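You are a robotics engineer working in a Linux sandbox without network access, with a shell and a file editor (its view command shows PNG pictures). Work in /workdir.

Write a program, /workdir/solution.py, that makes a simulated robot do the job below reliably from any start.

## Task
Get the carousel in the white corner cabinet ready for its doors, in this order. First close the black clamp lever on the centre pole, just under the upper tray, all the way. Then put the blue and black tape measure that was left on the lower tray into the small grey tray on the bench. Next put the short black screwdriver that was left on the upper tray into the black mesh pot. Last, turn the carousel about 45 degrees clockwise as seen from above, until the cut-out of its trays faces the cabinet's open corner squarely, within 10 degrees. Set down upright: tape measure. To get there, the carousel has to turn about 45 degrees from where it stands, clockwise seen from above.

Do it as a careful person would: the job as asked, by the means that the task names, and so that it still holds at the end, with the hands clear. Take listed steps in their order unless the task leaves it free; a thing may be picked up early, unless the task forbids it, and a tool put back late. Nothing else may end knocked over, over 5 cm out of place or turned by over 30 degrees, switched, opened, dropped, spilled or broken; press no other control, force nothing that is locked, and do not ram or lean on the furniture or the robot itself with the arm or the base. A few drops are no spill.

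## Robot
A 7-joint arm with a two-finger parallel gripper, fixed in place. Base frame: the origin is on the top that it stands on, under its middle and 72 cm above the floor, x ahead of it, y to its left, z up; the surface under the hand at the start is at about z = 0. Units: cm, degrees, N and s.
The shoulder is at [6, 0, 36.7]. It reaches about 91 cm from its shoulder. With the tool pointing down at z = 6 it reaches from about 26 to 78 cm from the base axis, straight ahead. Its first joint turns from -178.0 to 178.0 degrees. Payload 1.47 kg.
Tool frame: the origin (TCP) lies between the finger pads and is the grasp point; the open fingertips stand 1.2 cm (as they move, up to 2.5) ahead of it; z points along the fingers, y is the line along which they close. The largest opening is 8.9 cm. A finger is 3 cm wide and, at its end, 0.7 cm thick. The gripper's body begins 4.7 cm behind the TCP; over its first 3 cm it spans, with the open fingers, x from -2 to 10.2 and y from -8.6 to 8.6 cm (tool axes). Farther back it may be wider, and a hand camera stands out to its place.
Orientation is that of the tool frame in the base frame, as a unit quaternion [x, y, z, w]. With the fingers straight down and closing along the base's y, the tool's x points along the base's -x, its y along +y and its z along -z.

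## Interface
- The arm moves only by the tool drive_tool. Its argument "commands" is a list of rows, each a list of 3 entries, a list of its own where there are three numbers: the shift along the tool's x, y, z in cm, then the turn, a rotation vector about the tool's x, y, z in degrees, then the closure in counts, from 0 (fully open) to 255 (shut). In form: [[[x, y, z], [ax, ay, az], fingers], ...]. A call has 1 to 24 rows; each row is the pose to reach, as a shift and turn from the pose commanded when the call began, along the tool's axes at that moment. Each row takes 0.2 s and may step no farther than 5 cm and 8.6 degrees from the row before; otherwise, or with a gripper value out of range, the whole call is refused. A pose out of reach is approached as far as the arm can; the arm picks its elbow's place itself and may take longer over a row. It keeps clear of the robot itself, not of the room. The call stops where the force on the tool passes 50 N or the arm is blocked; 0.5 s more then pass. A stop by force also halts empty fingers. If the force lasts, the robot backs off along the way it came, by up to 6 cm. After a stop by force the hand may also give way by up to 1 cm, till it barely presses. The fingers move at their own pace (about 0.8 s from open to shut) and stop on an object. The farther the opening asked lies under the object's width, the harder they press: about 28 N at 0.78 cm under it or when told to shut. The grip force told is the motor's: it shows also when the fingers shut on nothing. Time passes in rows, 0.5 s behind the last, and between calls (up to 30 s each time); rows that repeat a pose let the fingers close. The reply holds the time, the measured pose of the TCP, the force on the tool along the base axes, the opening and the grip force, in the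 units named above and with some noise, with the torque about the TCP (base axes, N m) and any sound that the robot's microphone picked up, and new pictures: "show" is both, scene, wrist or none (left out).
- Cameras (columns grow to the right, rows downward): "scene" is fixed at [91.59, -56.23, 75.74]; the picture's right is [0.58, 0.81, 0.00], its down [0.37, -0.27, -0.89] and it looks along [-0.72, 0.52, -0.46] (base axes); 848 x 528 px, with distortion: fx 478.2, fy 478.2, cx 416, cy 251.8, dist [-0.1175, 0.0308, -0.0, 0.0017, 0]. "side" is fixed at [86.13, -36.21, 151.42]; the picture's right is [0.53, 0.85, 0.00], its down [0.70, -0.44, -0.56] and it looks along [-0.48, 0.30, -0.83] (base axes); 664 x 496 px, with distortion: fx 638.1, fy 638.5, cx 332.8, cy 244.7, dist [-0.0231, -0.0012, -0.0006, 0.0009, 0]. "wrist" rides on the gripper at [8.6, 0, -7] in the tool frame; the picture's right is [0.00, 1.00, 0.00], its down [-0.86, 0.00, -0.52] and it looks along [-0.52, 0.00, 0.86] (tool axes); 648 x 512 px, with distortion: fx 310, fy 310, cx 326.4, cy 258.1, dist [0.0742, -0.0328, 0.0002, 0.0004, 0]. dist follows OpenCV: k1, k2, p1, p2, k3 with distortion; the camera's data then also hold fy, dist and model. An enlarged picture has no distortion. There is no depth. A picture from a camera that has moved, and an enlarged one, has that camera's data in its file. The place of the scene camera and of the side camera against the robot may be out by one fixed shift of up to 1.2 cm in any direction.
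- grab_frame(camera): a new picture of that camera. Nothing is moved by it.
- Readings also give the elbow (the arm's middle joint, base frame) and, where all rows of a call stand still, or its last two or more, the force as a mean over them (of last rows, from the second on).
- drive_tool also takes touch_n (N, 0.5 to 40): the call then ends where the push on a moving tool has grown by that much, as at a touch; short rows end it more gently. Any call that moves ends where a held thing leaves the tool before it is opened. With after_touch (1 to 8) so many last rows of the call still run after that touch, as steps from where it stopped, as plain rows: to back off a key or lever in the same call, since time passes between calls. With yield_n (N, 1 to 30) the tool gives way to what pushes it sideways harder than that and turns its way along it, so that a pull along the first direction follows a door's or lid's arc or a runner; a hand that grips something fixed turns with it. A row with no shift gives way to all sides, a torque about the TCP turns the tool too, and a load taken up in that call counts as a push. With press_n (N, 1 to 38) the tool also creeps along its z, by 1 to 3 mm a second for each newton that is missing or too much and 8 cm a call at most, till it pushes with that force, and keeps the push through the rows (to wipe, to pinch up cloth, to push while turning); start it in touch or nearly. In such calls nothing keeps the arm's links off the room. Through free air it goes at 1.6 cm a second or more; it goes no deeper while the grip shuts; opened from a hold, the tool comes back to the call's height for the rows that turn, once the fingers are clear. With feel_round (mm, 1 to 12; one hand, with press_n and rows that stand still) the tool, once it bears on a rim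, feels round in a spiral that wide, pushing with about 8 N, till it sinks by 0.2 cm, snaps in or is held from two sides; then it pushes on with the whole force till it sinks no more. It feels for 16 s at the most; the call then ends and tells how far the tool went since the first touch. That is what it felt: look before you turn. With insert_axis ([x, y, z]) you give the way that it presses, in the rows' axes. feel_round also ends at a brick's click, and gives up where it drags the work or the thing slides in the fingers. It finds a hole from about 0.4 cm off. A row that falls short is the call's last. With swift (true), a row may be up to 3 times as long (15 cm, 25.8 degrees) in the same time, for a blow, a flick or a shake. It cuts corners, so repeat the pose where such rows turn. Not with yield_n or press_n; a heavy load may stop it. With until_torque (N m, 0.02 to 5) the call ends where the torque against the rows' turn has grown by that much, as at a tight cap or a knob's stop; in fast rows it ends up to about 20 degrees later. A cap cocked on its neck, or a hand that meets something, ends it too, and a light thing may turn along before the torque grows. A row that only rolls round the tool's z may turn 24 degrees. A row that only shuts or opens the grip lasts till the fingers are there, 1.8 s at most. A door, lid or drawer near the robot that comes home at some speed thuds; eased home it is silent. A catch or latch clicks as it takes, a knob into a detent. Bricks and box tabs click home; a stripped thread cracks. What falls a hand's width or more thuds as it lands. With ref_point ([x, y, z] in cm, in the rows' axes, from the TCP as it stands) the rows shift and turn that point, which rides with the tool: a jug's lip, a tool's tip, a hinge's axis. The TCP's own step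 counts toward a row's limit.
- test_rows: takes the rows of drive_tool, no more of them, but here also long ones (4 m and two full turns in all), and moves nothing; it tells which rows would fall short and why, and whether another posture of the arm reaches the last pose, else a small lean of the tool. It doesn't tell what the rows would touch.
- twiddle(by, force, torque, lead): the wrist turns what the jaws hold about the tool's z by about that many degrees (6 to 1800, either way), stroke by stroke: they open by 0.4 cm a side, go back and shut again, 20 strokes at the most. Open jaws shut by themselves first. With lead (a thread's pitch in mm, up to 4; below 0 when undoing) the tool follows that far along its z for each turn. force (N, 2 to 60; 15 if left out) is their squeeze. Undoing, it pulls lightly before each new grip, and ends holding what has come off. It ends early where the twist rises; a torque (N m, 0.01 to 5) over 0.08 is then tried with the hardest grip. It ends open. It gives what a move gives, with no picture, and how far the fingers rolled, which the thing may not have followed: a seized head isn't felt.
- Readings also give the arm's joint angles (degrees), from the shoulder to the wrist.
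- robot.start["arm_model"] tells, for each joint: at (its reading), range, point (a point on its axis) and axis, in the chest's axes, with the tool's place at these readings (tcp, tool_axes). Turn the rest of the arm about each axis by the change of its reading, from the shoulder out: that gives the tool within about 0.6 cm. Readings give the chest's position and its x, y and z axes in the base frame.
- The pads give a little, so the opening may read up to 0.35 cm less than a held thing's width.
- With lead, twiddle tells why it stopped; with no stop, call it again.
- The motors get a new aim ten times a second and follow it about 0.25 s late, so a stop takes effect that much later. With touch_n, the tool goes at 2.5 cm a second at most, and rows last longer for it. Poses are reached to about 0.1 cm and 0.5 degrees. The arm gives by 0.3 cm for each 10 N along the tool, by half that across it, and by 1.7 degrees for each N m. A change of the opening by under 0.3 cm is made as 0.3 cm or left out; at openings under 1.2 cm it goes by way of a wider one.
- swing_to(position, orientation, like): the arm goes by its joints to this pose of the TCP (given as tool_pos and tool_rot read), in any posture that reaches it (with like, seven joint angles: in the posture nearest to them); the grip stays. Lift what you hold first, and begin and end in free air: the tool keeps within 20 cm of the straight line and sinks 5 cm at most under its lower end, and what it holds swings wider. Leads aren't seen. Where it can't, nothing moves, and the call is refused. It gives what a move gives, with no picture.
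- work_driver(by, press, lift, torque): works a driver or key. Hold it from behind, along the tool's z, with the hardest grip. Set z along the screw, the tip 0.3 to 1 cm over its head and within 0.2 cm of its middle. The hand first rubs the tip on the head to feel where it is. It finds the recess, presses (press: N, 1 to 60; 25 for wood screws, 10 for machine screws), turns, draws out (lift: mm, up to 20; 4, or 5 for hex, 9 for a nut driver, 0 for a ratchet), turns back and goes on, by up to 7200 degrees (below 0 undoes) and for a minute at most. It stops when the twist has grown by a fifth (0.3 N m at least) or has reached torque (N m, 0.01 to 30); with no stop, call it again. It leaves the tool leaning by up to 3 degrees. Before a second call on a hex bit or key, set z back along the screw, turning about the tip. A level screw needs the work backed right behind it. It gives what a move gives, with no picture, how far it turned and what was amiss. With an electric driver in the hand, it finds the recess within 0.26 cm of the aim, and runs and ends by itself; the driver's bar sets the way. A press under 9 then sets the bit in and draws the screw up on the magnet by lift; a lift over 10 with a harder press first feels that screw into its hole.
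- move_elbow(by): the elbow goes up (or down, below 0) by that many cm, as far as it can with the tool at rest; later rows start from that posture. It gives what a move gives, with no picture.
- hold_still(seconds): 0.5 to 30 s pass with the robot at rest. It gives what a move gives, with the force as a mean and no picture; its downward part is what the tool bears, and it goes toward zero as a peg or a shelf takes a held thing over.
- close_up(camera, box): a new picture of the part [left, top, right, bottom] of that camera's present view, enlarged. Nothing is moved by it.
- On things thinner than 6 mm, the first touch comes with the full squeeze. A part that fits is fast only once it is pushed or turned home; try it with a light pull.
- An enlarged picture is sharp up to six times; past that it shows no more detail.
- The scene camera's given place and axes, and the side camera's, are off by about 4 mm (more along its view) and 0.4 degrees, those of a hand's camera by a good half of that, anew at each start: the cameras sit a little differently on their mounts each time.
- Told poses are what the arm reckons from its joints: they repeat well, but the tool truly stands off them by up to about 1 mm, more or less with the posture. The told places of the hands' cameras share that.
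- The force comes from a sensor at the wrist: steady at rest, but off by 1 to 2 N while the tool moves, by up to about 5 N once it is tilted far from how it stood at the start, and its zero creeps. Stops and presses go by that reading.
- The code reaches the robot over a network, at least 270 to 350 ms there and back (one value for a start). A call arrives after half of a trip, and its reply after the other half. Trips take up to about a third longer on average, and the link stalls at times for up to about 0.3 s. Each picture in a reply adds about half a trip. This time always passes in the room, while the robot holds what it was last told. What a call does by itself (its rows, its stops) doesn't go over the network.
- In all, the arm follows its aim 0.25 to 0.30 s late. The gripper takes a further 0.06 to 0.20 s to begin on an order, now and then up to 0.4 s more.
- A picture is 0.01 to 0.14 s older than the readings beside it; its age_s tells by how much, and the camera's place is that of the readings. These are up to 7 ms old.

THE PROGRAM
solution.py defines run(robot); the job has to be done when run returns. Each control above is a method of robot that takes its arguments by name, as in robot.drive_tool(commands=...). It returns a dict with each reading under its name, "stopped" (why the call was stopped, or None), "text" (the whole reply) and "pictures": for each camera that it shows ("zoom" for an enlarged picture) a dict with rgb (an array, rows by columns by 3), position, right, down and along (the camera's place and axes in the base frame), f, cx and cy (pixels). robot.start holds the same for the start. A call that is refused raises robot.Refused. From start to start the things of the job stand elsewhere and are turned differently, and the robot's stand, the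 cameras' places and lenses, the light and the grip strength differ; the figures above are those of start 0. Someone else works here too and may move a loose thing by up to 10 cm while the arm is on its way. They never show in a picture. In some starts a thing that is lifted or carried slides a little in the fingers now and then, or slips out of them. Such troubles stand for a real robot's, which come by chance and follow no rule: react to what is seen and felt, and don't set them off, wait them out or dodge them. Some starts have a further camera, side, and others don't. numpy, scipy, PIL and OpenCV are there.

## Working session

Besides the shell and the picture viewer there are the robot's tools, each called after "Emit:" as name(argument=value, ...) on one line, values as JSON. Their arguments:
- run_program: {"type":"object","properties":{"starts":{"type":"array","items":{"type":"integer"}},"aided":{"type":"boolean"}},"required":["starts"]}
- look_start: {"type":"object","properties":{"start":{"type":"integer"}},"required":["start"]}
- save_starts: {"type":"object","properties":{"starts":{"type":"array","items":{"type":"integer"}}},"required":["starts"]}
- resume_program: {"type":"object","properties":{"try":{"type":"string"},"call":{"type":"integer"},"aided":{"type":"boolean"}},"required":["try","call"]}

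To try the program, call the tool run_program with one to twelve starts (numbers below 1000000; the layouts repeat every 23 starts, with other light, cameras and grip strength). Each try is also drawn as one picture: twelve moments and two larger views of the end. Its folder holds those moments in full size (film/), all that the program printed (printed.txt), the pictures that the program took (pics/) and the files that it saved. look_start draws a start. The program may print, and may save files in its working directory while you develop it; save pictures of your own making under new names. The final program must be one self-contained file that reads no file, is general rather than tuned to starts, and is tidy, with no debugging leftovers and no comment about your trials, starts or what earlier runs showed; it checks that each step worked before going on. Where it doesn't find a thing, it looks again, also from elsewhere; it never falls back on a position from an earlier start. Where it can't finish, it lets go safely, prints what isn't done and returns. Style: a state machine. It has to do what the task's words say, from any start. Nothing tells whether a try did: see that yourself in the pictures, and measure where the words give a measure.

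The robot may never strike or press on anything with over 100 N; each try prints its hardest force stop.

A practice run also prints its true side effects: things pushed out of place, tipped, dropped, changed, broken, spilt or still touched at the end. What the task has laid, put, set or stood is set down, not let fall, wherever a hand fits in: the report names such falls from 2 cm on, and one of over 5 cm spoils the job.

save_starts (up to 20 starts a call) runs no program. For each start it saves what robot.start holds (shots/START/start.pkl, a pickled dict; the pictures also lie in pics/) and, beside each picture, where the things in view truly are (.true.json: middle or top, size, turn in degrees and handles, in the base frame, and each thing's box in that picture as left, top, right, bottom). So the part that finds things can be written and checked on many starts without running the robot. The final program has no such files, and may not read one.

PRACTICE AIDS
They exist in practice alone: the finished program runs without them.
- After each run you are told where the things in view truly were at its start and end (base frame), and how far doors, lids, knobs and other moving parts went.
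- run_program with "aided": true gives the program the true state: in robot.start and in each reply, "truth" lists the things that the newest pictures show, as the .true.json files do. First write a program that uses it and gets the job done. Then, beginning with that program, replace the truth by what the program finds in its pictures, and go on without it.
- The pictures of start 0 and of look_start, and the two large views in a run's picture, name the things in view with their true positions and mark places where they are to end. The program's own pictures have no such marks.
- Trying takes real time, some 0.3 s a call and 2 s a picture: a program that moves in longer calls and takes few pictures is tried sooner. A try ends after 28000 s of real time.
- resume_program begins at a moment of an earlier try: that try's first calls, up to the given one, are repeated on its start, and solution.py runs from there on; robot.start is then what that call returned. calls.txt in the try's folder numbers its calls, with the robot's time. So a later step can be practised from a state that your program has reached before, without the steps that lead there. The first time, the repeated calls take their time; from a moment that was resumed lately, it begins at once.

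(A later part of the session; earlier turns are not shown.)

```bash
cd /workdir; cat src/d_vision.py
```

```text
# ---------------------------------------------------------------- pictures

def sample(image, pixels):
    """Interpolated values of an image at pixels of any shape."""
    flat = np.asarray(pixels, np.float32).reshape(-1, 2)
    rows = np.pad(flat, ((0, 1024 - len(flat) % 1024), (0, 0))).reshape(-1, 1024, 2)
    values = cv2.remap(image, rows, None, cv2.INTER_LINEAR, borderMode=cv2.BORDER_REPLICATE)
    return values.reshape(-1, *image.shape[2:])[:len(flat)].reshape(pixels.shape[:-1] + image.shape[2:])


def blur(image, sigma):
    return cv2.GaussianBlur(image, (0, 0), sigma)


def grid(*ranges):
    return np.stack(np.meshgrid(*ranges, indexing="ij"), -1).reshape(-1, len(ranges))


def span(reach, step):
    return np.arange(-reach, reach + step / 2, step)


class View:
    """A picture with its camera. The mount is the error in the camera's told place."""

    def __init__(self, picture, mount=np.eye(4)):
        self.light = np.log(np.asarray(picture["rgb"], np.float32) + 12)
        self.gray = self.light.mean(2)
        self.told = frame(picture["position"], np.column_stack([picture[k] for k in ("right", "down", "along")]))
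        self.pose, self.f = self.told @ mount, picture["f"]
        self.scale = np.array([self.f, picture.get("fy", self.f)])
        self.centre = np.array([picture["cx"], picture["cy"]])
        self.dist = np.array(picture.get("dist", np.zeros(5)), float)
        self.clear = np.zeros(self.gray.shape, np.float32)
        self.clear[2:-2, 2:-2] = 1

    @property
    def eye(self):
        return self.pose[:3, 3]

    def depth(self, points):
        return (points - self.eye) @ self.pose[:3, 2]

    def project(self, points):
        """Pixels of points; those behind the camera land far outside the picture."""
        p = to_local(self.pose, points)
        depth = np.maximum(p[..., 2], 1e-3)
        x, y = p[..., 0] / depth, p[..., 1] / depth
        k1, k2, p1, p2, k3 = self.dist
        r2 = np.minimum(x * x + y * y, 2.2)
        gain = 1 + r2 * (k1 + r2 * (k2 + r2 * k3))
        xy = np.clip(x * y, -2, 2)
        bent = np.stack([x * gain + 2 * p1 * xy + p2 * (r2 + 2 * np.minimum(x * x, 2)),
                         y * gain + 2 * p2 * xy + p1 * (r2 + 2 * np.minimum(y * y, 2))], -1)
        return np.clip(bent * self.scale + self.centre, -9000, 9000)

    def hide(self, balls):
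        """Mark what balls (x, y, z, radius) cover as unseen."""
        for *point, radius in balls:
            ahead = unit(point - self.eye)
            if self.depth(point) > radius and ahead @ self.pose[:3, 2] > 0.4:
                rim = to_base(tool_frame(point, ahead, self.pose[:3, 1]), arc(radius, 0, 340, 18))
                cv2.fillConvexPoly(self.clear, self.project(rim).astype(np.int32), 0)

    def sees(self, pixels):
        return sample(self.clear, pixels) > 0.5

    def shows(self, points):
        return self.sees(self.project(points))

    def rays(self, pixels):
        """Directions through pixels, in the camera's axes."""
        matrix = np.array([[self.scale[0], 0, self.centre[0]], [0, self.scale[1], self.centre[1]], [0, 0, 1]])
        flat = cv2.undistortPoints(np.asarray(pixels, float).reshape(-1, 1, 2), matrix, self.dist)[:, 0]
        return unit(np.column_stack([flat, np.ones(len(flat))]))


# ---------------------------------------------------------------- finding the cabinet

class EdgeMap:
    """How well a picture shows an edge of each direction within some pixels of each place."""

    BINS = 16

    def __init__(self, view, spread):
        self.view = view
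        dy, dx = np.gradient(blur(view.light, 1.0), axis=(0, 1))
        power = (dx * dx + dy * dy).sum(2)
        strength = power / (power + 0.002) * view.clear
        doubled = np.arctan2(2 * (dx * dy).sum(2), (dx * dx - dy * dy).sum(2))
        maps = []
        for k in range(self.BINS):
            response = blur(strength * np.exp(12 * (-np.cos(doubled - 2 * np.pi * k / self.BINS) - 1)), 1.0)
            maps.append(blur(cv2.dilate(response, np.ones((2 * spread + 1,) * 2)), 0.5 + spread / 2))
        self.maps = np.array(maps) - np.mean(maps, 0)

    def support(self, points, tangents):
        pixels = self.view.project(points)
        along = self.view.project(points + 0.2 * tangents) - pixels
        k = np.round(np.arctan2(along[..., 1], along[..., 0]) / np.pi * self.BINS).astype(int) % self.BINS
        x, y = (np.clip(pixels[..., i] + 0.5, 0, self.maps.shape[2 - i] - 1).astype(int) for i in (0, 1))
        return self.maps[k, y, x] * self.view.clear[y, x]


def cabinet_edges(step):
    """Points and tangents on the straight edges of the cabinet, its doors and the bench, in the cabinet frame."""
    lines = [((PANEL_FRONT, side, 3), (PANEL_FRONT, side, 80)) for side in (PANEL_INNER, PANEL_OUTER)]
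    lines += [((b, a, z), (b, a, top)) for (a, b, z), (_, _, top) in lines]
    lines += [((PANEL_BACK, PANEL_OUTER, 3), (PANEL_BACK, PANEL_OUTER, 80)), ((0, 0, 12), (0, 0, 70)),
              ((PANEL_BACK, PANEL_OUTER, 0), (PANEL_FRONT, PANEL_OUTER, 0)), ((BENCH_EDGE, 30, 0), (BENCH_EDGE, 120, 0))]
    for left, right in DOOR_SIDES:
        corners = np.array([(left, DOOR_ENDS[1]), (left, DOOR_ENDS[0]), (right, DOOR_ENDS[0]), (right, DOOR_ENDS[1])])
        lines += [((*a, DOOR_TOP), (*b, DOOR_TOP)) for a, b in zip(corners, corners[1:])]
    edges = [(p, unit(b - a)) for a, b in np.array(lines, float)
             for p in np.linspace(a, b, int(np.linalg.norm(b - a) / step) + 2)[1:-1]]
    return np.array(edges).swapaxes(0, 1) @ rot(Z, 45)


def edge_support(maps, places, step):
    """How well the cabinet's edges show for each of its places (x, y, yaw)."""
    points, tangents = cabinet_edges(step)
    scores = []
    for some in np.array_split(places, len(places) // 2000 + 1):
        back = rot(Z, -some[:, 2])
        placed = points @ back + some[:, None] * [1, 1, 0], tangents @ back
        scores.append(sum(m.support(*placed).mean(1) for m in maps))
    return np.concatenate(scores)


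def guess_cabinet(views):
    """The cabinet's rough frame: anywhere within reach, with its open corner towards the robot."""
    far, side, yaw = grid(np.arange(45, 90, 3.0), span(39, 3.0), np.arange(0, 360, 3.0)).T
    places = np.column_stack([(-far[:, None] * heading(yaw) - side[:, None] * heading(yaw + 90))[:, :2], yaw])
    nearby = grid(*[span(1, 1)] * 3)
    for spread, keep, step in ((7, 150, 10), (4, 30, 5), (2, 8, 3), (1, 1, 2)):
        maps = [EdgeMap(view, spread) for view in views]
        for _ in range(3 if spread < 7 else 1):
            if spread < 7:
                places = np.unique((places[:, None] + nearby * spread / 3).reshape(-1, 3).round(2), axis=0)
            places = places[np.argsort(-edge_support(maps, places, step))[:keep]]
    return flat_frame(*places[0])


def rib_shift(view, carousel, level):
    """The shift of the carousel, up to 4 cm, that lays its ribs on the dark lines in the picture."""
    cell, reach = 0.2, 4.0
    axis = span(RAIL_RADIUS + reach, cell)
    x, y = np.meshgrid(axis, axis)
    pixels = view.project(to_base(carousel, np.stack([x, y, np.full_like(x, level)], -1)))
    lines = cv2.morphologyEx(blur(sample(view.gray, pixels), 0.8), cv2.MORPH_BLACKHAT, np.ones((7, 7)))
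    lines = np.minimum(lines, 0.2) * view.sees(pixels)
    rim = int(reach / cell)
    x, y = x[rim:-rim, rim:-rim], y[rim:-rim, rim:-rim]
    off_rib = np.abs(np.hypot(x, y)[..., None] - RIB_RADII).min(-1)
    pattern = ((off_rib < 0.4) - 0.8 / 2.7 * (off_rib >= 0.4) * (off_rib < 1.75)) * (np.abs(bearing((x, y))) > RIB_END)
    match = cv2.matchTemplate(lines, pattern.astype(np.float32), cv2.TM_CCORR)
    row, column = np.unravel_index(match.argmax(), match.shape)
    return carousel[:3, :3] @ [column * cell - reach, row * cell - reach, 0]


def rib_marks(view, centre, bearings):
    """Look across each rib at each bearing: where its middle is, whether it shows, and whether it could."""
    across = span(1.4, 0.05)
    pixels = view.project(centre + (RIB_RADII[:, None, None] + across)[..., None] * heading(bearings)[:, None])
    profiles = np.lib.stride_tricks.sliding_window_view(sample(view.gray, pixels), 29, axis=-1)
    depth = profiles @ np.concatenate([np.ones(7) / 14, -np.ones(15) / 15, np.ones(7) / 14])
    slope = profiles[..., :7].mean(-1) - profiles[..., -7:].mean(-1)
    best = depth.argmax(-1)[..., None].clip(1, depth.shape[-1] - 2)
    before, peak, after = (np.take_along_axis(depth, best + i, -1)[..., 0] for i in (-1, 0, 1))
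    middle = across[14 + best[..., 0]] + 0.05 * np.clip((before - after) / (2 * (before - 2 * peak + after) - 1e-9), -1, 1)
    could = view.sees(pixels).all(-1) & (np.linalg.norm(pixels[..., -1, :] - pixels[..., 0, :], axis=-1) > 8)
    could &= (np.abs(np.take_along_axis(slope, best, -1)[..., 0]) < 0.1) & (peak < 0.5)
    points = centre + (RIB_RADII[:, None] + middle)[..., None] * heading(bearings)
    return points, could & (peak > 0.07) & (peak >= np.maximum(before, after)), could


def rib_turn(view, cabinet, level, expected):
    """The carousel's turn from where its ribs end, or None if no end is in sight."""
    bearings = np.arange(-130, 130, 0.5)
    centre = to_base(cabinet, level * Z)
    points, shows, could = rib_marks(view, centre, bearings + bearing(cabinet[:3, 0]))
    shows &= np.abs(np.linalg.norm(points - centre, axis=-1) - RIB_RADII[:, None]) < 0.25
    votes = (shows - 0.5 * could)[2:].sum(0)
    turns = expected + span(60, 0.25)
    fit = (np.abs(bearings - turns[:, None]) > RIB_END) @ votes
    best = fit.argmax()
    rivals = np.abs(turns - turns[best]) > 4
    return turns[best] if fit[best] - fit[rivals].max() > 6 else None


class RibFit:
    """Fits the pole's place and the wrist camera's mount to all the rib marks seen so far."""

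    DOUBT = np.array([0.2, 0.2, 0.5, 0.25, 0.25, 0.25, 20, 20])

    def __init__(self):
        self.sightings, self.error = [], np.zeros(6)

    @property
    def mount(self):
        return self.mount_of(self.error)

    @staticmethod
    def mount_of(error):
        return frame(error[:3], Rotation.from_rotvec(error[3:6], degrees=True).as_matrix())

    def add(self, view, carousel, level):
        """Take in a picture of a tray. Returns the pole's place, or None if too few ribs agree."""
        pole, sighting, error = carousel[:3, 3], None, self.error
        for _ in range(2):
            view.pose = view.told @ self.mount_of(error)
            bearings = bearing(carousel[:3, 0]) + np.arange(RIB_END + 5, 355 - RIB_END, 2.0)
            points, shows, _ = rib_marks(view, pole + level * Z, bearings)
            if shows.sum() < 80:
                break
            pixels = view.project(points[shows])
            outward = unit(points[shows] - pole - level * Z)
            weight = np.minimum(np.linalg.norm(view.project(points[shows] + 0.1 * outward) - pixels, axis=1) * 10, 12)
            sighting = view.told, view.rays(pixels), RIB_RADII[np.nonzero(shows)[0]], level, weight
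            x = least_squares(self.misses, [*error, 0, 0], args=(pole, [*self.sightings, sighting]), loss="cauchy").x
            agree = np.abs(self.misses(x, pole, [sighting])[:-8]) < 1.5
            error, pole = x[:6], pole + [*x[6:], 0]
        if sighting is None or agree.sum() < max(80, 0.6 * len(agree)) or np.abs(error / self.DOUBT[:6]).max() > 5:
            view.pose = view.told @ self.mount
            return None
        self.sightings, self.error = [*self.sightings[-7:], sighting], error
        view.pose = view.told @ self.mount
        return pole

    def misses(self, x, pole, sightings):
        parts = []
        for told, rays, radii, level, weight in sightings:
            camera = told @ self.mount_of(x)
            ways = rays @ camera[:3, :3].T
            hits = camera[:3, 3] + ways * (level - camera[2, 3]) / ways[:, 2:]
            parts.append(2 * weight * (np.linalg.norm(hits[:, :2] - pole[:2] - x[6:], axis=1) - radii))
        return np.concatenate([*parts, 2 * x / self.DOUBT])


def lever_opening(view, carousel):
    """How far the lever stands open, from where its dark blade lies in the picture; None if it is not seen."""
    pieces = list(zip(LEVER_SPINE[1:], LEVER_SPINE[2:]))
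    blade = np.vstack([np.linspace(a, b, 9)[1:-1] for a, b in pieces])
    normals = np.repeat([unit((b - a)[::-1] * [1, -1]) for a, b in pieces], 7, axis=0)
    across = blade + np.array([-1.3, -0.25, 0, 0.25, 1.3])[:, None, None] * normals
    openings = np.arange(-8.0, LEVER_TRAVEL + 12)
    pixels = view.project(to_base(carousel, [lever_points(across, opening) for opening in openings]))
    shade = sample(blur(view.gray, 1.5), pixels)
    fit = (np.tanh((shade[:, [0, -1]].min(1) - shade[:, 1:-1].max(1)) / 0.2) * view.sees(pixels).all(1)).mean(1)
    return openings[fit > 0.8 * fit.max()].mean() if fit.max() > 0.25 else None


# ---------------------------------------------------------------- finding things

def lathe(profile, axis=Z, count=16):
    """Points of a turned body, from (place along the axis, radius) pairs."""
    spokes = rot(axis, np.arange(count) * 360 / count) @ np.roll(axis, 1)
    return np.vstack([at * axis + radius * spokes for at, radius in profile])


def rounded_box(half, radius, z):
    return np.vstack([arc(radius, a, a + 90, 3, z) + np.sign(heading(a + 45)) * [*(half - radius), 0]
                      for a in range(0, 360, 90)])


# A part of a thing is convex and darker than its surroundings in some mix of the colours (lighter, if its weight is
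# negative). A part with a face counts only from that side. A rest is the thing's pose round the middle of its blot,
# with that middle's height. The blot is the radius of a ring that clears the thing.
Part = namedtuple("Part", "points weight colours face", defaults=(None,))
Looks = namedtuple("Looks", "parts rests blot size yaws tries")
DARK, BLUE, WARM, GREY = (0.8, 0.6, 0.6), (1.5, 2.0, -3.5), (2.4, 1.6, 0.0), (10.0, 0.0, -7.5)


def tape_parts():
    side = [(-3.5, -3.35), (3.5, -3.35), (3.47, 0), (2.55, 2.5), (1.35, 3.25), (0, 3.4), (-1.3, 3.15), (-2.6, 2.5),
            (-3.3, 1.25), (-3.62, -0.1)]
    case = [(x * shrink, y, z * shrink) for x, z in side for y, shrink in ((-1.55, 0.94), (-1.35, 1), (1.35, 1), (1.55, 0.94))]
    discs = [lathe([(1.56 * side, 2.8), (1.8 * side, 2.45)], Y) + [-0.16, 0, 0.08] for side in (-1, 1)]
    button = to_base(frame([2.12, 0, 2.64], rot(Y, 35)), lathe([(0, 0.93), (0.4, 0.78)], Z, 8))
    return [Part(np.vstack([case, *discs]), 1.0, (3.0, 0.6, -0.9)), Part(discs[0], 0.5, BLUE, -Y),
            Part(discs[1], 0.5, BLUE, Y), Part(button, 0.25, BLUE, unit(X + 1.4 * Z))]


def leaning_drivers():
    """The ways that the screwdriver can stand in the pot, on its tip, in the pot's frame."""
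    poses = [flat_frame(0, 0, yaw) @ frame([x, y, POT_FLOOR], rot(Y, 90 + lean)) @ frame(-DRIVER_TIP * X)
             for yaw, lean, x, y in grid(np.arange(0, 360, 15), np.arange(5, 61, 5), span(3.5, 0.7), span(1, 1))]
    poses = np.array(poses)
    handle = np.linalg.norm((poses @ [-3.5, 0, 0, 1])[:, :2], axis=1)
    return poses[(handle > 1.4) & (handle < 2.6)]


HANDLE = Part(lathe([(-4.55, 1.08), (-4.07, 1.7), (-3, 1.82), (0.28, 1.3), (0.43, 1.05)], X, 12), 0.7, DARK)
LOOKS = {
    "handle": Looks([HANDLE], [], 3.6, 6.5, [], 0),
    "tape": Looks(tape_parts(), [(np.eye(4), TAPE_HALF_HEIGHT)] + [(frame(0 * Z, rot(X, a)), 1.8) for a in (90, -90)],
                  5.5, 6.0, np.arange(0, 360, 15), 100),
    "driver": Looks([HANDLE, Part(lathe([(3.3, 0.3), (4.3, 0.3), (DRIVER_TIP, 0.12)], X, 8), 0.3, DARK, X)],
                    [(shifted(DRIVER_REST, [2.4, 0, -1.6]), 1.6)], 3.6, 6.5, np.arange(0, 360, 10), 100),
    "pot": Looks([Part(lathe([(POT_HEIGHT - 0.2, 4.17)], Z, 32), 0.35, WARM),
                  Part(lathe([(POT_HEIGHT - 0.2, 3.75)], Z, 32), -0.3, WARM),
                  Part(lathe([(0.1, 4.05), (0.6, 4.05)], Z, 24), 0.35, WARM)], [(frame(-3 * Z), 3.0)], 7.5, 8.5, np.zeros(1), 4000),
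    "bin": Looks([Part(np.vstack([rounded_box(BIN_HALF + 0.12, 0.9, BIN_HEIGHT - 0.1),
                                  rounded_box(BIN_HALF - 0.3, 0.7, 0.1)]), 1.0, GREY)],
                 [(frame(-2 * Z), 2.0)], 10.5, 11.0, np.arange(0, 180, 15), 600)}


class Finder:
    """Lays the outline of a thing on a picture."""

    DIRECTIONS = heading(np.arange(0, 360, 12.0))[:, :2].T
    SHARES = (np.arange(48) + 0.5) / 48

    def __init__(self, name, view):
        self.looks, self.view, self.images = LOOKS[name], view, {}

    def image(self, colours, gap):
        key = colours, max(round(2 * np.log2(gap)), 0)
        if key not in self.images:
            self.images[key] = blur(self.view.light @ np.float32(colours), 0.6 * 2 ** (key[1] / 2))
        return self.images[key]

    def outline(self, points, poses):
        """Evenly spaced pixels on the convex outline of the points at each pose, and the outward normals there."""
        pixels = self.view.project(points @ poses[:, :3, :3].swapaxes(1, 2) + poses[:, None, :3, 3])
        corners = np.take_along_axis(pixels, (pixels @ self.DIRECTIONS).argmax(1)[..., None], 1)
        sides = np.roll(corners, -1, 1) - corners
        lengths = np.linalg.norm(sides, axis=-1) + 1e-6
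        ends = np.cumsum(lengths, 1)
        along = self.SHARES * ends[:, -1:]
        row, k = np.arange(len(poses))[:, None], (along[..., None] > ends[:, None]).sum(-1)
        tangents = sides[row, k] / lengths[row, k, None]
        spots = corners[row, k] + tangents * (along - ends[row, k] + lengths[row, k])[..., None]
        return spots, tangents[..., ::-1] * [1, -1]

    def share_in_sight(self, pose):
        return np.mean([self.view.sees(self.outline(part.points, pose[None])[0]) for part in self.looks.parts])

    def scores(self, poses, reach):
        """For each pose, from -1 to 1: the contrast across the outline, taken this far to both sides."""
        view, total, weights = self.view, 0, 0
        gap = np.clip(reach * view.f / max(np.median(view.depth(poses[:, :3, 3])), 5), 1, 20)
        to_eye = np.einsum("ni,nij->nj", unit(view.eye - poses[:, :3, 3]), poses[:, :3, :3])
        for points, weight, colours, face in self.looks.parts:
            if face is not None:
                weight = weight * np.clip(3 * (to_eye @ face + (0.93 if face is X else -0.1)), 0, 1)
            image, (spots, normals) = self.image(colours, gap), self.outline(points, poses)
            contrast = np.tanh(sample(image, spots + gap * normals) - sample(image, spots - gap * normals))
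            seen = view.sees(spots)
            total += weight * (contrast * seen).sum(1) / np.maximum(seen.sum(1), 0.7 * len(self.SHARES))
            weights += np.abs(weight)
        return total / weights

    def score(self, pose, reach=0.2):
        return self.scores(pose[None], reach)[0]

    def refine(self, pose, reaches=(0.3, 0.15)):
        """Slide and turn a pose on its level until the outline fits best."""
        moves = grid(span(1, 1), span(1, 1), span(int(len(self.looks.yaws) > 1), 1))
        for reach in reaches:
            for step in (reach, reach / 2.5):
                for _ in range(12):
                    poses = np.tile(pose, (len(moves), 1, 1))
                    poses[:, :2, 3] += step * moves[:, :2]
                    poses[:, :3, :3] = rot(Z, 80 / self.looks.size * step * moves[:, 2]) @ pose[:3, :3]
                    best = (self.scores(poses, reach) - 1e-5 * np.abs(moves).sum(1)).argmax()
                    pose = poses[best]
                    if not moves[best].any():
                        break
        return pose

    def blots(self, room, level, height, near, within, count):
        """Points this high over a surface at which the picture has a dark blot of the thing's size."""
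        view = self.view
        points = grid(span(within, 0.9), span(within, 0.9), [0]) + [*near[:2], level + height]
        points = points[view.shows(points) & room.has_surface(level, points) & (view.depth(points) > 5)]
        for above in (other for other in LEVELS if level + height < other < view.eye[2]):
            share = (above - level - height) / (view.eye[2] - level - height)
            points = points[~room.has_surface(above, points + share * (view.eye - points))]
        if len(points) <= count:
            return points
        ring = self.looks.blot * (view.f / view.depth(points))[:, None, None] * self.DIRECTIONS.T[::2]
        image = self.image(self.looks.parts[0].colours, 0.1 * np.median(ring[:, 0, 0]))
        outer, inner = (sample(image, view.project(points)[:, None] + share * ring) for share in (1.0, 0.2))
        return points[np.argsort(-np.tanh(1.5 * (outer - inner) - 0.5).mean(1))[:count]]

    def search(self, room, levels, near, within):
        """The best poses of the thing at rest, each in a place or a stance of its own, best first."""
        fits, yaws = [], self.looks.yaws
        for level, (rest, height) in itertools.product(levels, self.looks.rests):
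            points = self.blots(room, level, height, near, within, self.looks.tries)
            poses = np.tile(np.eye(4), (len(points), len(yaws), 1, 1))
            poses[..., :3, :3], poses[..., :3, 3] = rot(Z, yaws), points[:, None]
            poses = (poses @ rest).reshape(-1, 4, 4)
            scores = self.scores(poses, 0.5) if len(poses) else np.zeros(0)
            for _ in range(4):
                if scores.max(initial=0) > 0.15:
                    best = poses[scores.argmax()]
                    fits.append(self.refine(best, (0.5, 0.25)))
                    other = np.linalg.norm(poses[:, :3] - best[:3], axis=1) @ [2, 0, 0, 1] > 2.5
                    poses, scores = poses[other], scores[other]
        return sorted(fits, key=self.score, reverse=True)
```

```bash
cd /workdir; cat src/e_motion.py src/f_work.py
```

```text
# ---------------------------------------------------------------- moving

class Setback(Exception):
    """A step did not work out; the state machine decides what follows."""


class Slipped(Setback):
    """The held thing has left the fingers."""


class Hand:
    """Moves the robot and keeps its latest readings."""

    def __init__(self, robot, planner):
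        self.robot, self.planner, self.arm = robot, planner, planner.arm
        self.counts, self.load = 0, None
        self.note(robot.start)
        self.camera = np.linalg.inv(self.pose) @ View(robot.start["pictures"]["wrist"]).pose

    def note(self, reply):
        self.reply = reply
        self.q = np.array(reply["joint angles"], float)
        self.pose = frame(reply["tool_pos"], Rotation.from_quat(reply["tool_rot"]).as_matrix())
        self.opening = reply["grip_width"]
        if self.load is not None and self.opening < 0.3:
            self.load = None
            raise Slipped("the held thing left the fingers")
        return reply["stopped"]

    def command(self, control, **arguments):
        """Give the robot an order that moves it. Returns why it was stopped, or None."""
        try:
            return self.note(getattr(self.robot, control)(**arguments))
        except self.robot.Refused as refusal:
            raise Setback(f"{control} was refused: {refusal}") from refusal

    def balls(self):
        """Balls round the fingers and what they hold, in the base frame."""
        balls = np.vstack([finger_balls(self.opening)] + ([] if self.load is None else [self.load]))
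        return np.column_stack([to_base(self.pose, balls[:, :3]), balls[:, 3] + 0.35])

    def weigh(self):
        self.command("hold_still", seconds=0.6)
        return -self.reply["contact_force"][2]

    def set_opening(self, opening):
        self.counts = int(np.clip(round(255 * (1 - opening / FULL_OPENING)), 0, 255))
        self.command("drive_tool", commands=[[[0, 0, 0], [0, 0, 0], self.counts]])

    def drive(self, poses, step=1.5, **options):
        """Drive the tool straight from pose to pose. Returns why it was stopped, or None."""
        rows = [p for a, b in zip([self.pose, *poses], poses) for p in between(a, b, step, 4 * step)]
        for i in range(0, len(rows), 23):
            commands = [[*(v.tolist() for v in offset(self.pose, p)), self.counts] for p in rows[i:i + 23]]
            stopped = self.command("drive_tool", commands=commands + commands[-1:], **options)
            if stopped:
                return stopped
        return None

    def short_of(self, pose):
        return np.linalg.norm(self.pose[:3, 3] - pose[:3, 3])

    def swing(self, way):
        """Go along joint waypoints. Returns False if the arm strayed from them."""
        for a, b in zip(way, way[1:]):
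            for q in self.legs(a, b):
                pose = self.arm.pose(q)[0]
                stopped = self.command("swing_to", position=pose[:3, 3].tolist(), like=q.tolist(),
                                       orientation=Rotation.from_matrix(pose[:3, :3]).as_quat().tolist())
                if stopped:
                    self.weigh()
                    raise Setback(f"a swing was stopped: {stopped}")
                if self.planner.effort(self.q, q) > 12 and q is not way[-1]:
                    return False
        return True

    def legs(self, a, b):
        """Split a joint move into legs on which the tool stays near the straight line."""
        tcp = self.arm.pose(np.linspace(a, b, 7))[:, :3, 3]
        bulge = np.linalg.norm(tcp - np.linspace(tcp[0], tcp[-1], 7), axis=1).max()
        if bulge < 4 and self.planner.effort(a, b) < 70:
            return [b]
        return self.legs(a, (a + b) / 2) + self.legs((a + b) / 2, b)

    def go(self, postures):
        """Move to one of the postures by a free path; returns its index."""
        for _ in range(4):
            way = PathSearch(self.planner, self.q, postures, self.opening, self.load).find(120)
            if way is None:
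                break
            if self.swing(way):
                return int(np.argmin(self.planner.effort(np.array(postures), way[-1])))
        raise Setback("no free path was found")

    def aim_camera(self, eyes, target):
        """Point the wrist camera at the target from one of the places, the earlier the better.

        An empty hand opens there. With a load, the target is set higher in the picture, clear of it.
        """
        tilt = frame(0 * Z, rot(X, 0 if self.load is None else -17))
        cameras = [tool_frame(eye, target - eye, np.cross(target - eye, X + 0.3 * Y + 0.1 * Z)) for eye in eyes]
        poses = np.array([camera @ flat_frame(0, 0, roll) @ tilt @ np.linalg.inv(self.camera)
                          for camera in cameras for roll in range(0, 360, 30)]).reshape(-1, 4, 4)
        opening = FULL_OPENING if self.load is None else self.opening
        room = self.planner.hand_clearance(poses, opening, self.load)
        good = np.nonzero(room > 1.5)[0]
        merits = np.minimum(room[good], 3) - 0.15 * (good // 12)
        ways = self.planner.ranked(poses[good, None], merits, self.q, opening, self.load)
        if not ways:
            raise Setback("no posture reaches the place to look from")
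        self.go([first for _, first, _ in ways[:6]])
        if self.load is None and self.counts:
            self.set_opening(FULL_OPENING)

    def shift_by_any(self, shifts):
        """Make the first of the shifts for which there is room."""
        courses = np.array([[shifted(self.pose, share * shift) for share in (0.3, 0.65, 1)] for shift in shifts])
        arm_room = self.planner.follow(np.tile(self.q, (len(shifts), 1)), courses, self.opening, self.load)[1]
        hand_room = self.planner.hand_clearance(courses, self.opening, self.load).min(1)
        for course in courses[(arm_room > 0) & (hand_room > 1)][:1]:
            self.drive(course[-1:])


# ---------------------------------------------------------------- grasps and places
# A grasp is the tool's pose in the frame of the thing that it holds.

Grasp = namedtuple("Grasp", "tool width merit twist flat", defaults=(0, False))
RECEPTACLE = {"tape": "bin", "driver": "pot"}
RELEASE_GAP = {"tape": 1.4, "driver": 0.6}
HOVER = {"tape": 9.0, "driver": 11.5}
LEAST_ROOM = {"tape": 0.2, "driver": 0.45}


def tape_grasps():
    """Grasps across the tape measure's width, which also turn it into line, or across its length."""
    kinds = ((Y, 3.2, 2.0, (0.6, 1.7), (0, -11, 11, -22, 22, -33, 33)), (X, 7.0, 0.0, (-0.2, 0.7), (0,)))
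    for closing, width, merit, heights, twists in kinds:
        for angle, height, sign, twist, flat in itertools.product(
                np.arange(-135, 136, 7.5), heights, (1, -1), twists, (False, True)):
            along = rot(closing, angle) @ -Z
            yield Grasp(tool_frame(height * Z - 0.9 * along, along, sign * closing), width,
                        merit - 0.3 * height - 0.1 * abs(twist) - 0.1 * flat, twist, flat)


def driver_grasp(lean, side, x=-4.05, merit=0.0):
    """A grasp on the lying screwdriver's handle with the fingers' corners just off the ground.

    With a positive lean the hand is behind the handle and points towards the tip.
    """
    along = rot(Y, -lean) @ -Z
    sin, cos = np.abs(along[[0, 2]])
    tool = tool_frame([x, 0, 2.5 * cos + 1.5 * sin + 0.45], along, side * Y)
    return Grasp(np.linalg.inv(DRIVER_REST) @ tool, HANDLE_WIDTH, merit)


def butt_grasps():
    """Grasps at the handle's end, so that the screwdriver can go deep into the pot with its tip first."""
    for lean, side in itertools.product(range(0, 50, 8), (1, -1)):
        yield driver_grasp(lean, side, merit=-abs(lean - 28) / 25)


def handle_grasps():
    for lean, side in itertools.product(range(-45, 46, 15), (1, -1)):
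        yield driver_grasp(lean, side, -2.8 - 0.8 * np.sin(np.radians(lean)), -abs(lean) / 40)


def pick_course(pose, grasp):
    """Tool poses from where the hand takes its last look, through the grasp, to where the thing is lifted."""
    tool = frame(pose[:3, 3], rot(Z, grasp.twist) @ pose[:3, :3]) @ grasp.tool
    back = -tool[:3, 2] * [1, 1, 0.3 if grasp.flat else 1]
    lift = max(2.0, CLUTTER_TOP + 5.5 - tool[2, 3])
    return [shifted(tool, by * back) for by in (8, 5, 2.5, 0)] + [shifted(tool, up * Z) for up in (lift / 2, lift)]


def place_course(goal, height):
    height = max(height, 2.0, CLUTTER_TOP + 5.5 - goal[2, 3])
    return [shifted(goal, share * height * Z) for share in (1, 0.75, 0.5, 0.25, 0)]


def tape_places(bin_pose):
    """Upright poses of the tape measure in the grey tray, each with its merit."""
    for yaw, x, y in itertools.product(range(0, 360, 15), (-1.5, 0, 1.5), (-2.5, 0, 2.5)):
        yield bin_pose @ flat_frame(x, y, yaw, BIN_FLOOR + TAPE_HALF_HEIGHT), -0.1 * np.hypot(x, y)


def driver_places(pot_pose):
    """Poses of the screwdriver in the pot, its tip just over the floor, each with its merit."""
    for yaw, lean, out, up in itertools.product(range(0, 360, 30), range(-20, 21, 10), span(1.2, 0.4), (1.0, 1.5, 2.0, 2.6)):
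        axes = rot(Y, 90 + lean)
        butt = [out, 0, POT_FLOOR + up + (DRIVER_TIP + 3.3) * np.cos(np.radians(lean))]
        yield pot_pose @ flat_frame(0, 0, yaw) @ frame(butt + 3.3 * axes[:, 0], axes), -1.5 * up


def carried(name, grasp):
    """The balls that cover a held thing, in the tool frame."""
    balls = LOAD_BALLS[name]
    return np.column_stack([to_local(grasp, balls[:, :3]), balls[:, 3]])


def lever_course(carousel, side, pitch):
    """Tool poses that sweep the lever shut with the edge of the closed fingers."""
    outward = carousel[:3, :3] @ heading(LEVER_BEARING)
    along = -rot(Z, side) @ outward * np.cos(np.radians(pitch)) - Z * np.sin(np.radians(pitch))
    closing = np.cross(along, rot(Z, side - 90) @ outward)
    contact = [lever_points([12.9, 27.85], opening) for opening in (92, 80, 68, 56, 44, 32, 20, 12, 5)]
    return [tool_frame(p + 1.5 * outward + 0.8 * Z, along, closing) for p in to_base(carousel, contact)]


def turning_course(cabinet, first, last, radius, flip, lean):
    """Tool poses that come down astride the upper tray's rail and take it round."""
    along = rot(Y, lean) @ -Z
    astride = flat_frame(0, 0, -45) @ tool_frame([radius, RAIL_EDGE, UPPER_TRAY + RAIL_HEIGHT + 0.6], along, flip * Y)
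    poses = [cabinet @ flat_frame(0, 0, turn) @ astride for turn in np.linspace(first, last, 10)]
    return [shifted(poses[0], 6 * Z), shifted(poses[0], 3 * Z), *poses, shifted(poses[-1], 3 * Z),
            shifted(poses[-1], 6 * Z)]


class Strategist:
    """Chooses grasps and places that the arm can reach with room to spare."""

    def __init__(self, planner):
        self.planner, self.room = planner, planner.room

    @staticmethod
    def gape(grasp):
        return min(max(grasp.width, 2.0) + 3.0 + abs(grasp.twist) / 12, FULL_OPENING)

    def picks(self, name, grasps, near):
        """Ways to pick the thing up, best first: the grasp, the first and the last posture."""
        pose = self.room.things[name]
        grasps = [g for g in grasps if (pose @ g.tool)[2, 2] < -0.15]
        courses = np.array([pick_course(pose, g) for g in grasps])
        gapes, room = np.array([self.gape(g) for g in grasps]), np.zeros(len(grasps))
        for gape, width in {(self.gape(g), g.width) for g in grasps}:
            some = gapes == gape
            room[some] = np.minimum(self.planner.hand_clearance(courses[some, :4], gape).min(1),
                                    self.planner.hand_clearance(courses[some, 3], width, None, [name]))
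        good = np.nonzero(room > 0.15)[0]
        merits = [grasps[i].merit + 2 * min(room[i], 0.8) for i in good]
        return [(grasps[good[i]], first, last)
                for i, first, last in self.planner.ranked(courses[good], merits, near, FULL_OPENING)]

    def places(self, name, goals, grasp, near, staged):
        """Ways to set the held thing down at one of the goals, best first: tool pose and first posture."""
        load, width = carried(name, grasp.tool), grasp.width
        tools = np.array([goal @ grasp.tool for goal, _ in goals])
        ways_in = [self.planner.hand_clearance(frame(up * Z) @ tools, width, load, [name]) for up in (1.0, 4.0)]
        room = np.minimum.reduce([self.planner.hand_clearance(tools, width + RELEASE_GAP[name], None, [name]), *ways_in])
        good = np.nonzero(room > (0.1 if staged else LEAST_ROOM[name]))[0]
        merits = [goals[i][1] + 6 * min(room[i], 1.0 if name == "tape" else 0.7) for i in good]
        courses = [place_course(tools[i], 0 if staged else HOVER[name]) for i in good]
        return [(tools[good[i]], first) for i, first, _ in self.planner.ranked(courses, merits, near, width, load)]

    def stages(self, name, pose):
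        """Places on the surface under a pose from which the thing can be picked up in the usual way."""
        usual = driver_grasp(32, -1).tool if name == "driver" else tool_frame(Z, rot(Y, -52) @ -Z, -Y)
        rest = DRIVER_REST if name == "driver" else frame(TAPE_HALF_HEIGHT * Z)
        level = self.room.level_under(pose[:3, 3])
        ahead = bearing(self.room.cabinet[:3, 0]) + 190 if level > DOOR_TOP else bearing(pose[:3, 3])
        turns = range(-40, 41, 10) if level > DOOR_TOP else range(0, 360, 30)
        for x, y, turn in itertools.product(range(-12, 13, 4), range(-12, 13, 4), turns):
            goal = flat_frame(pose[0, 3] + x, pose[1, 3] + y, ahead + turn, level) @ rest
            around = goal[:3, 3] + arc(7, 0, 330, 12)
            if all(self.room.level_under(p) == level for p in around):
                room = self.planner.hand_clearance(goal @ usual, FULL_OPENING, None, [name])
                if room > 0.3:
                    yield goal, -0.05 * np.hypot(x, y) - 0.02 * abs(turn) * (level > DOOR_TOP)

    def transfer(self, name, near):
        """A grasp, a posture to begin it from, and the stages to choose from if the thing first has to be laid better."""
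        direct = list(tape_grasps() if name == "tape" else butt_grasps())
        rough = direct if name == "tape" else list(handle_grasps())
        for grasps, staged in ((direct, False), (rough, True)):
            goals = list(self.stages(name, self.room.things[name])) if staged else self.goals(name)
            for grasp, first, last in self.picks(name, grasps, near) if goals else []:
                ways = self.places(name, goals, grasp, last, staged)
                if ways and self.connected(name, grasp, last, [q for _, q in ways]):
                    return grasp, first, goals if staged else None
        raise Setback(f"no way was found to move the {name}")

    def goals(self, name):
        return list((tape_places if name == "tape" else driver_places)(self.room.things[RECEPTACLE[name]]))

    def connected(self, name, grasp, start, goals):
        pose = self.room.things.pop(name)
        search = PathSearch(self.planner, start, goals, grasp.width, carried(name, grasp.tool))
        found = search.connect(40) is not None
        self.room.things[name] = pose
        return found
```

```bash
cd /workdir; cat src/g_eyes.py src/h_job.py
```

```text
# ---------------------------------------------------------------- looking

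def alike(a, b):
    shift, spin = offset(a, b)
    return np.linalg.norm(shift) < 1.5 and np.linalg.norm(spin) < 12


# A place to look from and a point to look at, in the cabinet frame, and the surface that is seen there.
Outlook = namedtuple("Outlook", "eye target level")
OUTLOOKS = [Outlook(np.array(eye), np.array([*target, level + 2]), level) for eye, target, level in (
    ((42, 0, 72), (18, -4), UPPER_TRAY), ((44, -10, 64), (16, -12), UPPER_TRAY), ((40, 12, 60), (4, -14), UPPER_TRAY),
    ((50, 4, 33), (22, -6), LOWER_TRAY), ((52, 12, 27), (16, -10), LOWER_TRAY), ((46, -10, 32), (10, -8), LOWER_TRAY),
    ((93, 8, 48), (94, 2), 0.0), ((100, 26, 45), (112, 26), 0.0), ((56, 8, 45), (56, 0), 0.0),
    ((70, 36, 45), (66, 44), 0.0), ((92, -14, 45), (78, -22), 0.0))]


class Eyes:
    """Takes pictures and keeps the room up to date with what they show."""

    SURE = {"tape": 0.55, "driver": 0.66, "pot": 0.42, "bin": 0.68}
    HOME = {"tape": LOWER_TRAY, "driver": UPPER_TRAY, "pot": 0.0, "bin": 0.0}

    def __init__(self, hand):
        self.hand, self.robot, self.room = hand, hand.robot, hand.planner.room
        self.ribs, self.standpoint, self.seen = RibFit(), (None, None), []

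    def view(self, picture):
        view = View(picture, self.ribs.mount)
        view.hide(self.hand.balls())
        return view

    def look(self):
        return self.view(self.robot.grab_frame(camera="wrist")["pictures"]["wrist"])

    def zoom(self, view, point, radius):
        """An enlarged picture of a ball round a point; the view itself if that is out of it."""
        if not view.shows(point):
            return view
        size = np.array(view.gray.shape[::-1])
        half = np.clip(view.f * radius / view.depth(point) / size[1], 1 / 12, 0.5) * size
        middle = np.clip(view.project(point), half, size - half)
        box = [int(v) for v in (*(middle - half), *(middle + half))]
        return self.view(self.robot.close_up(camera="wrist", box=box)["pictures"]["zoom"])

    def look_from(self, outlook):
        """A picture from an outlook. One of a tray also tells where the pole is and how the carousel stands."""
        if self.standpoint[0] is not outlook or self.standpoint[1] is not self.hand.reply:
            eyes = outlook.eye + np.array([(0, 0, 0), (2, 4, 0), (0, -4, -2), (-2, 4, -1), (5, 0, -3)])
            self.hand.aim_camera(*(to_base(self.room.cabinet, p) for p in (eyes, outlook.target)))
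            self.standpoint = outlook, self.hand.reply
        view = self.look()
        self.seen = [*self.seen[-5:], view]
        self.turn_seen = outlook.level > 0 and self.study_tray(view, outlook.level)
        return view

    def look_at(self, target, rises=(85, 65, 45, 30), far=35):
        """A picture of a point, from as steep above it as the way is free."""
        eyes = np.array([target + far * rot(Z, around) @ rot(Y, -rise) @ X for rise in rises for around in range(0, 360, 60)])
        free = self.room.distance(np.linspace(eyes, target, 20)[:-4], list(SOLIDS)).min(0) > 1.2
        self.hand.aim_camera(eyes[free], target)
        return self.look()

    def study_tray(self, view, level):
        """Fit the carousel to the ribs of a tray. Returns whether its turn could be measured."""
        room = self.room
        carousel = shifted(room.carousel, rib_shift(view, room.carousel, level) if len(self.ribs.sightings) < 2 else 0)
        pole = self.ribs.add(view, carousel, level)
        if pole is None:
            return False
        room.cabinet = frame(pole, room.cabinet[:3, :3])
        turn = rib_turn(view, room.cabinet, level, room.turn)
        room.turn = room.turn if turn is None else turn
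        return turn is not None

    def locate_cabinet(self):
        """Place the cabinet roughly by its edges in all cameras, and then closely by the upper tray's ribs."""
        wrist = self.look()
        fixed = [View(self.robot.grab_frame(camera=camera)["pictures"][camera])
                 for camera in self.robot.start["pictures"] if camera != "wrist"]
        self.ribs = RibFit()
        self.room.cabinet, self.room.turn = guess_cabinet([wrist, *fixed]), TURN_TO_MAKE
        self.study_tray(wrist, UPPER_TRAY)
        self.measure_turn()
        self.look_from(OUTLOOKS[1])
        self.square_up()

    def square_up(self):
        """Turn the cabinet about its pole until its edges lie on those in the hand's latest pictures."""
        for view in self.seen:
            view.pose = view.told @ self.ribs.mount
        x, y, yaw = *self.room.cabinet[:2, 3], bearing(self.room.cabinet[:3, 0])
        turns = span(2.5, 0.1)
        fit = edge_support([EdgeMap(view, 1) for view in self.seen], np.array([(x, y, yaw + t) for t in turns]), 1.0)
        best = turns[fit.argmax()]
        self.room.cabinet, self.room.turn = flat_frame(x, y, yaw + best), self.room.turn - best

    def measure_turn(self):
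        for outlook in OUTLOOKS[:6]:
            self.look_from(outlook)
            if self.turn_seen:
                return self.room.turn
        raise Setback("the carousel's cut-out was not seen")

    def measure_lever(self):
        for outlook in OUTLOOKS[3:6]:
            view = self.look_from(outlook)
            middle = to_base(self.room.carousel, lever_points(LEVER_SPINE[2], LEVER_TRAVEL / 2))
            opening = lever_opening(self.zoom(view, middle, 9), self.room.carousel)
            if opening is not None:
                self.room.lever_opening = opening
                return opening
        raise Setback("the lever was not seen")

    def spot(self, name, view, levels, near, within):
        """Search a picture for a thing and check the best places in enlarged ones. Returns its pose or None."""
        for rough in Finder(name, view).search(self.room, levels, near, within)[:2]:
            middle = rough[:3, 3] + 4.5 * Z * (name == "pot")
            finder = Finder(name, self.zoom(view, middle, LOOKS[name].size + 1))
            fits = finder.search(self.room, [self.room.level_under(rough[:3, 3] + 0.5 * Z)], rough[:3, 3], 3)
            pose = max(map(finder.refine, [rough, *fits[:2]]), key=finder.score)
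            if finder.score(pose) > self.SURE[name]:
                self.room.things[name] = pose
                return pose
        return None

    def find(self, name):
        """Look for a thing where it was last, or where the task says it is, and then from more places."""
        last, home = self.room.things.get(name), self.HOME[name]
        places = [outlook for outlook in OUTLOOKS if outlook.level == home]
        levels = [home] if last is None or home == 0 else LEVELS
        if last is not None:
            at = to_local(self.room.cabinet, last[:3, 3])
            if self.room.level_under(last[:3, 3] + 0.5 * Z) != home or np.linalg.norm(places[0].target - at) > 22:
                places = [last[:3, 3], *sorted(OUTLOOKS, key=lambda outlook: np.linalg.norm(outlook.target - at))]
            else:
                places += [outlook for outlook in OUTLOOKS if outlook.level < home]
        for place in places:
            try:
                view = self.look_from(place) if isinstance(place, Outlook) else self.look_at(place)
            except Slipped:
                raise
            except Setback:
                continue
            pose = self.spot(name, view, levels, view.eye + 30 * view.pose[:3, 2], 55)
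            if pose is not None:
                return pose
        raise Setback(f"the {name} was not found")

    def confirm(self, name):
        """Look at a thing from where the hand is. Returns its pose, or None if it is not seen near its last place."""
        view, last = self.look(), self.room.things[name]
        finder = Finder(name, view)
        pose = finder.refine(last, (0.5, 0.3, 0.15))
        if alike(pose, last) and finder.score(pose) > self.SURE[name] - 0.05:
            self.room.things[name] = pose
            return pose
        return self.spot(name, view, [self.room.level_under(last[:3, 3] + 0.5 * Z)], last[:3, 3], 14)

    def peek(self, name):
        """Confirm a thing that the held one may hide, shifting the hand aside to see it."""
        finder, last = Finder(name, self.look()), self.room.things[name]

        def worth(shift):
            return min(finder.share_in_sight(shifted(last, -shift)), 0.85) - 0.02 * np.linalg.norm(shift)
        shifts = [0 * Z] + [far * heading(around) + 2 * Z for far in (4, 7, 10) for around in range(0, 360, 30)]
        self.hand.shift_by_any(sorted(shifts, key=worth, reverse=True))
        return self.confirm(name)

    def tape_is_in_bin(self):
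        self.find("bin")
        bin_pose = self.room.things["bin"]
        pose = self.spot("tape", self.look(), [0.0], bin_pose[:3, 3], 20)
        return pose is not None and pose[2, 2] > 0.9 and (np.abs(to_local(bin_pose, pose[:3, 3])[:2]) < BIN_HALF - 1).all()

    def driver_is_in_pot(self):
        """Whether the screwdriver shows through the mesh of the standing pot."""
        for rises in ((50,), (35,)):
            view = self.look_at(self.room.things["pot"][:3, 3] + 4 * Z, rises, 30)
            pot = self.spot("pot", view, [0.0], self.room.things["pot"][:3, 3], 14)
            if pot is not None:
                poses = pot @ leaning_drivers()
                scores = Finder("handle", self.zoom(view, pot[:3, 3] + 5 * Z, 9)).scores(poses, 0.5)
                print("  in pot", scores.max())
                if scores.max() > 0.3:
                    self.room.things["driver"] = poses[scores.argmax()]
                    return True
        return False


# ---------------------------------------------------------------- the job

class Job:
    """The state machine. Each state is a method that returns the next state, and is tried again after a setback."""

    TRIES = 8
    WORDS = {"lever": "closing the clamp lever", "tape": "putting the tape measure into the grey tray",
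             "driver": "putting the screwdriver into the pot", "turn": "turning the carousel square"}

    def __init__(self, robot):
        self.room = Room()
        self.planner = Planner(Arm(robot.start), self.room)
        self.hand = Hand(robot, self.planner)
        self.eyes = Eyes(self.hand)
        self.strategist = Strategist(self.planner)
        self.to_do, self.visits = list(self.WORDS), Counter()
        self.grasp, self.stages, self.doubted = None, None, None

    @property
    def step(self):
        return self.to_do[0]

    def run(self):
        state = self.survey
        while state:
            self.visits[state.__name__] += 1
            if self.visits[state.__name__] > self.TRIES:
                return self.give_up()
            print(f"{self.step}: {state.__name__}")
            try:
                state = state()
            except Setback as setback:
                print("  setback:", setback)
                state = self.recover if isinstance(setback, Slipped) else state
        print("The job is done.")

    def finish_step(self):
        self.to_do.pop(0)
        self.visits.clear()
        return {"tape": self.pick, "driver": self.pick, "turn": self.check_turn}[self.step] if self.to_do else None

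    def survey(self):
        self.eyes.locate_cabinet()
        return self.find_things

    def find_things(self):
        for name in ("driver", "pot", "bin", "tape"):
            if name not in self.room.things:
                self.eyes.find(name)
        self.eyes.square_up()
        return self.check_lever

    def check_lever(self):
        return self.finish_step() if self.eyes.measure_lever() < 9 else self.close_lever

    def close_lever(self):
        hand = self.hand
        hand.set_opening(0)
        courses = np.array([lever_course(self.room.carousel, side, pitch)
                            for side in (90, 80, 70, 60, 50) for pitch in (-8, 0, 8, 16)])
        room = np.minimum(self.planner.hand_clearance(courses[:, 0], 0),
                          self.planner.hand_clearance(courses, 0, None, ["lever", "hub"]).min(1))
        good = np.nonzero(room > 0.5)[0]
        ways = self.planner.ranked(courses[good], np.minimum(room[good], 2) - good // 4 * 0.3, hand.q, 0)
        if not ways:
            raise Setback("the lever is out of reach")
        course = courses[good[ways[hand.go([first for _, first, _ in ways[:5]])][0]]]
        inward = unit((self.room.cabinet[:3, 3] - course[-1, :3, 3]) * [1, 1, 0])
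        firmness = min(self.visits["close_lever"] - 1, 3)
        hand.drive([*course[1:], shifted(course[-1], 0.5 * firmness * inward)], step=0.5, touch_n=8 + 7 * firmness)
        self.room.lever_opening = 0.0
        hand.drive([shifted(course[-1], -4 * inward)])
        return self.check_lever

    def pick(self):
        name, hand = self.step, self.hand
        planned = self.eyes.find(name)
        grasp, first, self.stages = self.strategist.transfer(name, hand.q)
        hand.set_opening(self.strategist.gape(grasp))
        hand.go([first])
        pose = self.confirmed(name, planned, self.eyes.confirm(name))
        course = pick_course(pose, grasp)
        stopped = hand.drive(course[:4], touch_n=7)
        if stopped and hand.short_of(course[3]) > 0.8:
            hand.drive(course[:1])
            raise Setback("the hand met something on its way in")
        hand.set_opening(0)
        if abs(hand.opening - grasp.width) > 0.7:
            hand.set_opening(self.strategist.gape(grasp))
            hand.drive(course[:1])
            raise Setback(f"the fingers did not close on the {name} as expected")
        self.grasp, hand.load = grasp, carried(name, grasp.tool)
        del self.room.things[name]
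        hand.drive(course[-1:], step=0.8)
        return self.place

    def confirmed(self, name, planned, seen):
        """The pose to work with after a last look. One that shows nothing is overruled by a second finding."""
        if seen is None and self.doubted is not None and alike(self.doubted, planned):
            return planned
        self.doubted = planned if seen is None else None
        if seen is None or not alike(seen, planned):
            raise Setback(f"the {name} is not where it was")
        return seen

    def place(self):
        name, hand, receptacle = self.step, self.hand, RECEPTACLE[self.step]
        if self.stages:
            self.set_down(self.carry(self.stages, True))
            return self.pick
        planned = self.room.things[receptacle] if self.doubted is None else self.eyes.find(receptacle)
        goal = self.carry(self.strategist.goals(name), False)
        hover = hand.pose
        pose = self.confirmed(receptacle, planned, self.eyes.peek(receptacle))
        hand.drive([hover])
        self.set_down(pose @ np.linalg.inv(planned) @ goal)
        return self.check_placed

    def carry(self, goals, staged):
        """Take the held thing to a place above one of the goals. Returns the tool pose that sets it down."""
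        ways = self.strategist.places(self.step, goals, self.grasp, self.hand.q, staged)
        if not ways:
            raise Setback(f"no way was found to set the {self.step} down")
        return ways[self.hand.go([first for _, first in ways])][0]

    def set_down(self, goal):
        """Lower the held thing until it touches, or hangs as deep in the pot as the fingers allow, and let go."""
        name, hand = self.step, self.hand
        above = frame([*goal[:2, 3], hand.pose[2, 3]], goal[:3, :3])
        hangs = name == "driver" and not self.stages
        hand.drive([above])
        if not hand.drive([shifted(goal, 1.5 * Z)], step=0.5, touch_n=3.5):
            hand.drive([shifted(goal, -1.0 * Z * (not hangs))], step=0.15, touch_n=2.5)
        if hand.pose[2, 3] - goal[2, 3] > 2.2 and self.visits["place"] < self.TRIES - 3:
            hand.drive([above])
            raise Setback(f"the {name} met something on its way down")
        held, hand.load = hand.opening, None
        self.room.things[name] = hand.pose @ np.linalg.inv(self.grasp.tool)
        hand.set_opening(max(held, self.grasp.width) + RELEASE_GAP[name])
        if hangs:
            self.leave_pot(held)
        hand.drive([backed_off(hand.pose, 1.0 * (name == "tape")), above], step=1.0)

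    def leave_pot(self, held):
        """Draw the fingers out, narrowing them if the pot's weight comes along."""
        hand = self.hand
        down = hand.pose
        for narrower in (0.2, 0.8, 1.5):
            rest = hand.weigh()
            hand.drive([shifted(down, 1.5 * Z)], step=0.3)
            extra = hand.weigh() - rest
            print("  extra weight", extra)
            if extra < 0.7:
                return
            hand.drive([down], step=0.3, touch_n=3)
            hand.set_opening(held - narrower)

    def recover(self):
        """After a slip: the thing has come down somewhere near the place under the hand."""
        tcp = self.hand.pose[:3, 3]
        self.room.things[self.step] = frame([*tcp[:2], max(self.room.level_under(tcp), 0) + 2])
        near = np.linalg.norm((self.room.things[RECEPTACLE[self.step]][:3, 3] - tcp)[:2]) < 12
        return self.check_placed if near else self.pick

    def check_placed(self):
        placed = self.eyes.tape_is_in_bin() if self.step == "tape" else self.eyes.driver_is_in_pot()
        return self.finish_step() if placed else self.pick

    def check_turn(self):
        return self.finish_step() if abs(self.eyes.measure_turn()) < 4 else self.turn_carousel

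    def turn_carousel(self):
        hand, turn = self.hand, self.room.turn
        courses = np.array([turning_course(self.room.cabinet, turn, -0.7 * np.sign(turn), radius, flip, lean)
                            for radius in (29, 26, 32, 23) for flip in (1, -1) for lean in (0, 15, 30)])
        hand.set_opening(4.0)
        room = self.planner.hand_clearance(courses[:, [0, -1]], 4.0).min(1)
        good = np.nonzero(room > 1)[0]
        ways = self.planner.ranked(courses[good], -0.2 * (good // 6 + good % 3), hand.q, 4.0)
        if not ways:
            raise Setback("the carousel's rail is out of reach")
        course = courses[good[ways[hand.go([first for _, first, _ in ways[:5]])][0]]]
        if hand.drive(course[1:3], touch_n=6):
            hand.drive(course[:1])
            return self.check_turn
        hand.set_opening(1.3)
        if not hand.drive(course[3:-4], step=0.6, touch_n=25):
            hand.drive(course[-4:-2], step=0.2, touch_n=15)
        self.room.turn = 0.0
        hand.set_opening(4.0)
        hand.drive([shifted(hand.pose, 7 * Z)])
        return self.check_turn

    def give_up(self):
        """Set down what is held, if need be straight under the hand, and tell what is left."""
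        hand = self.hand
        try:
            if hand.load is not None:
                self.stages = list(self.strategist.stages(self.step, hand.pose))
                self.set_down(self.carry(self.stages, True))
        except Setback:
            if hand.load is not None:
                hand.load, above = None, hand.pose
                hand.drive([shifted(above, -above[2, 3] * Z)], step=0.5, touch_n=4)
                hand.set_opening(hand.opening + 1.5)
                hand.drive([above])
        print("Not done:", "; ".join(self.WORDS[step] for step in self.to_do))


def run(robot):
    Job(robot).run()
```

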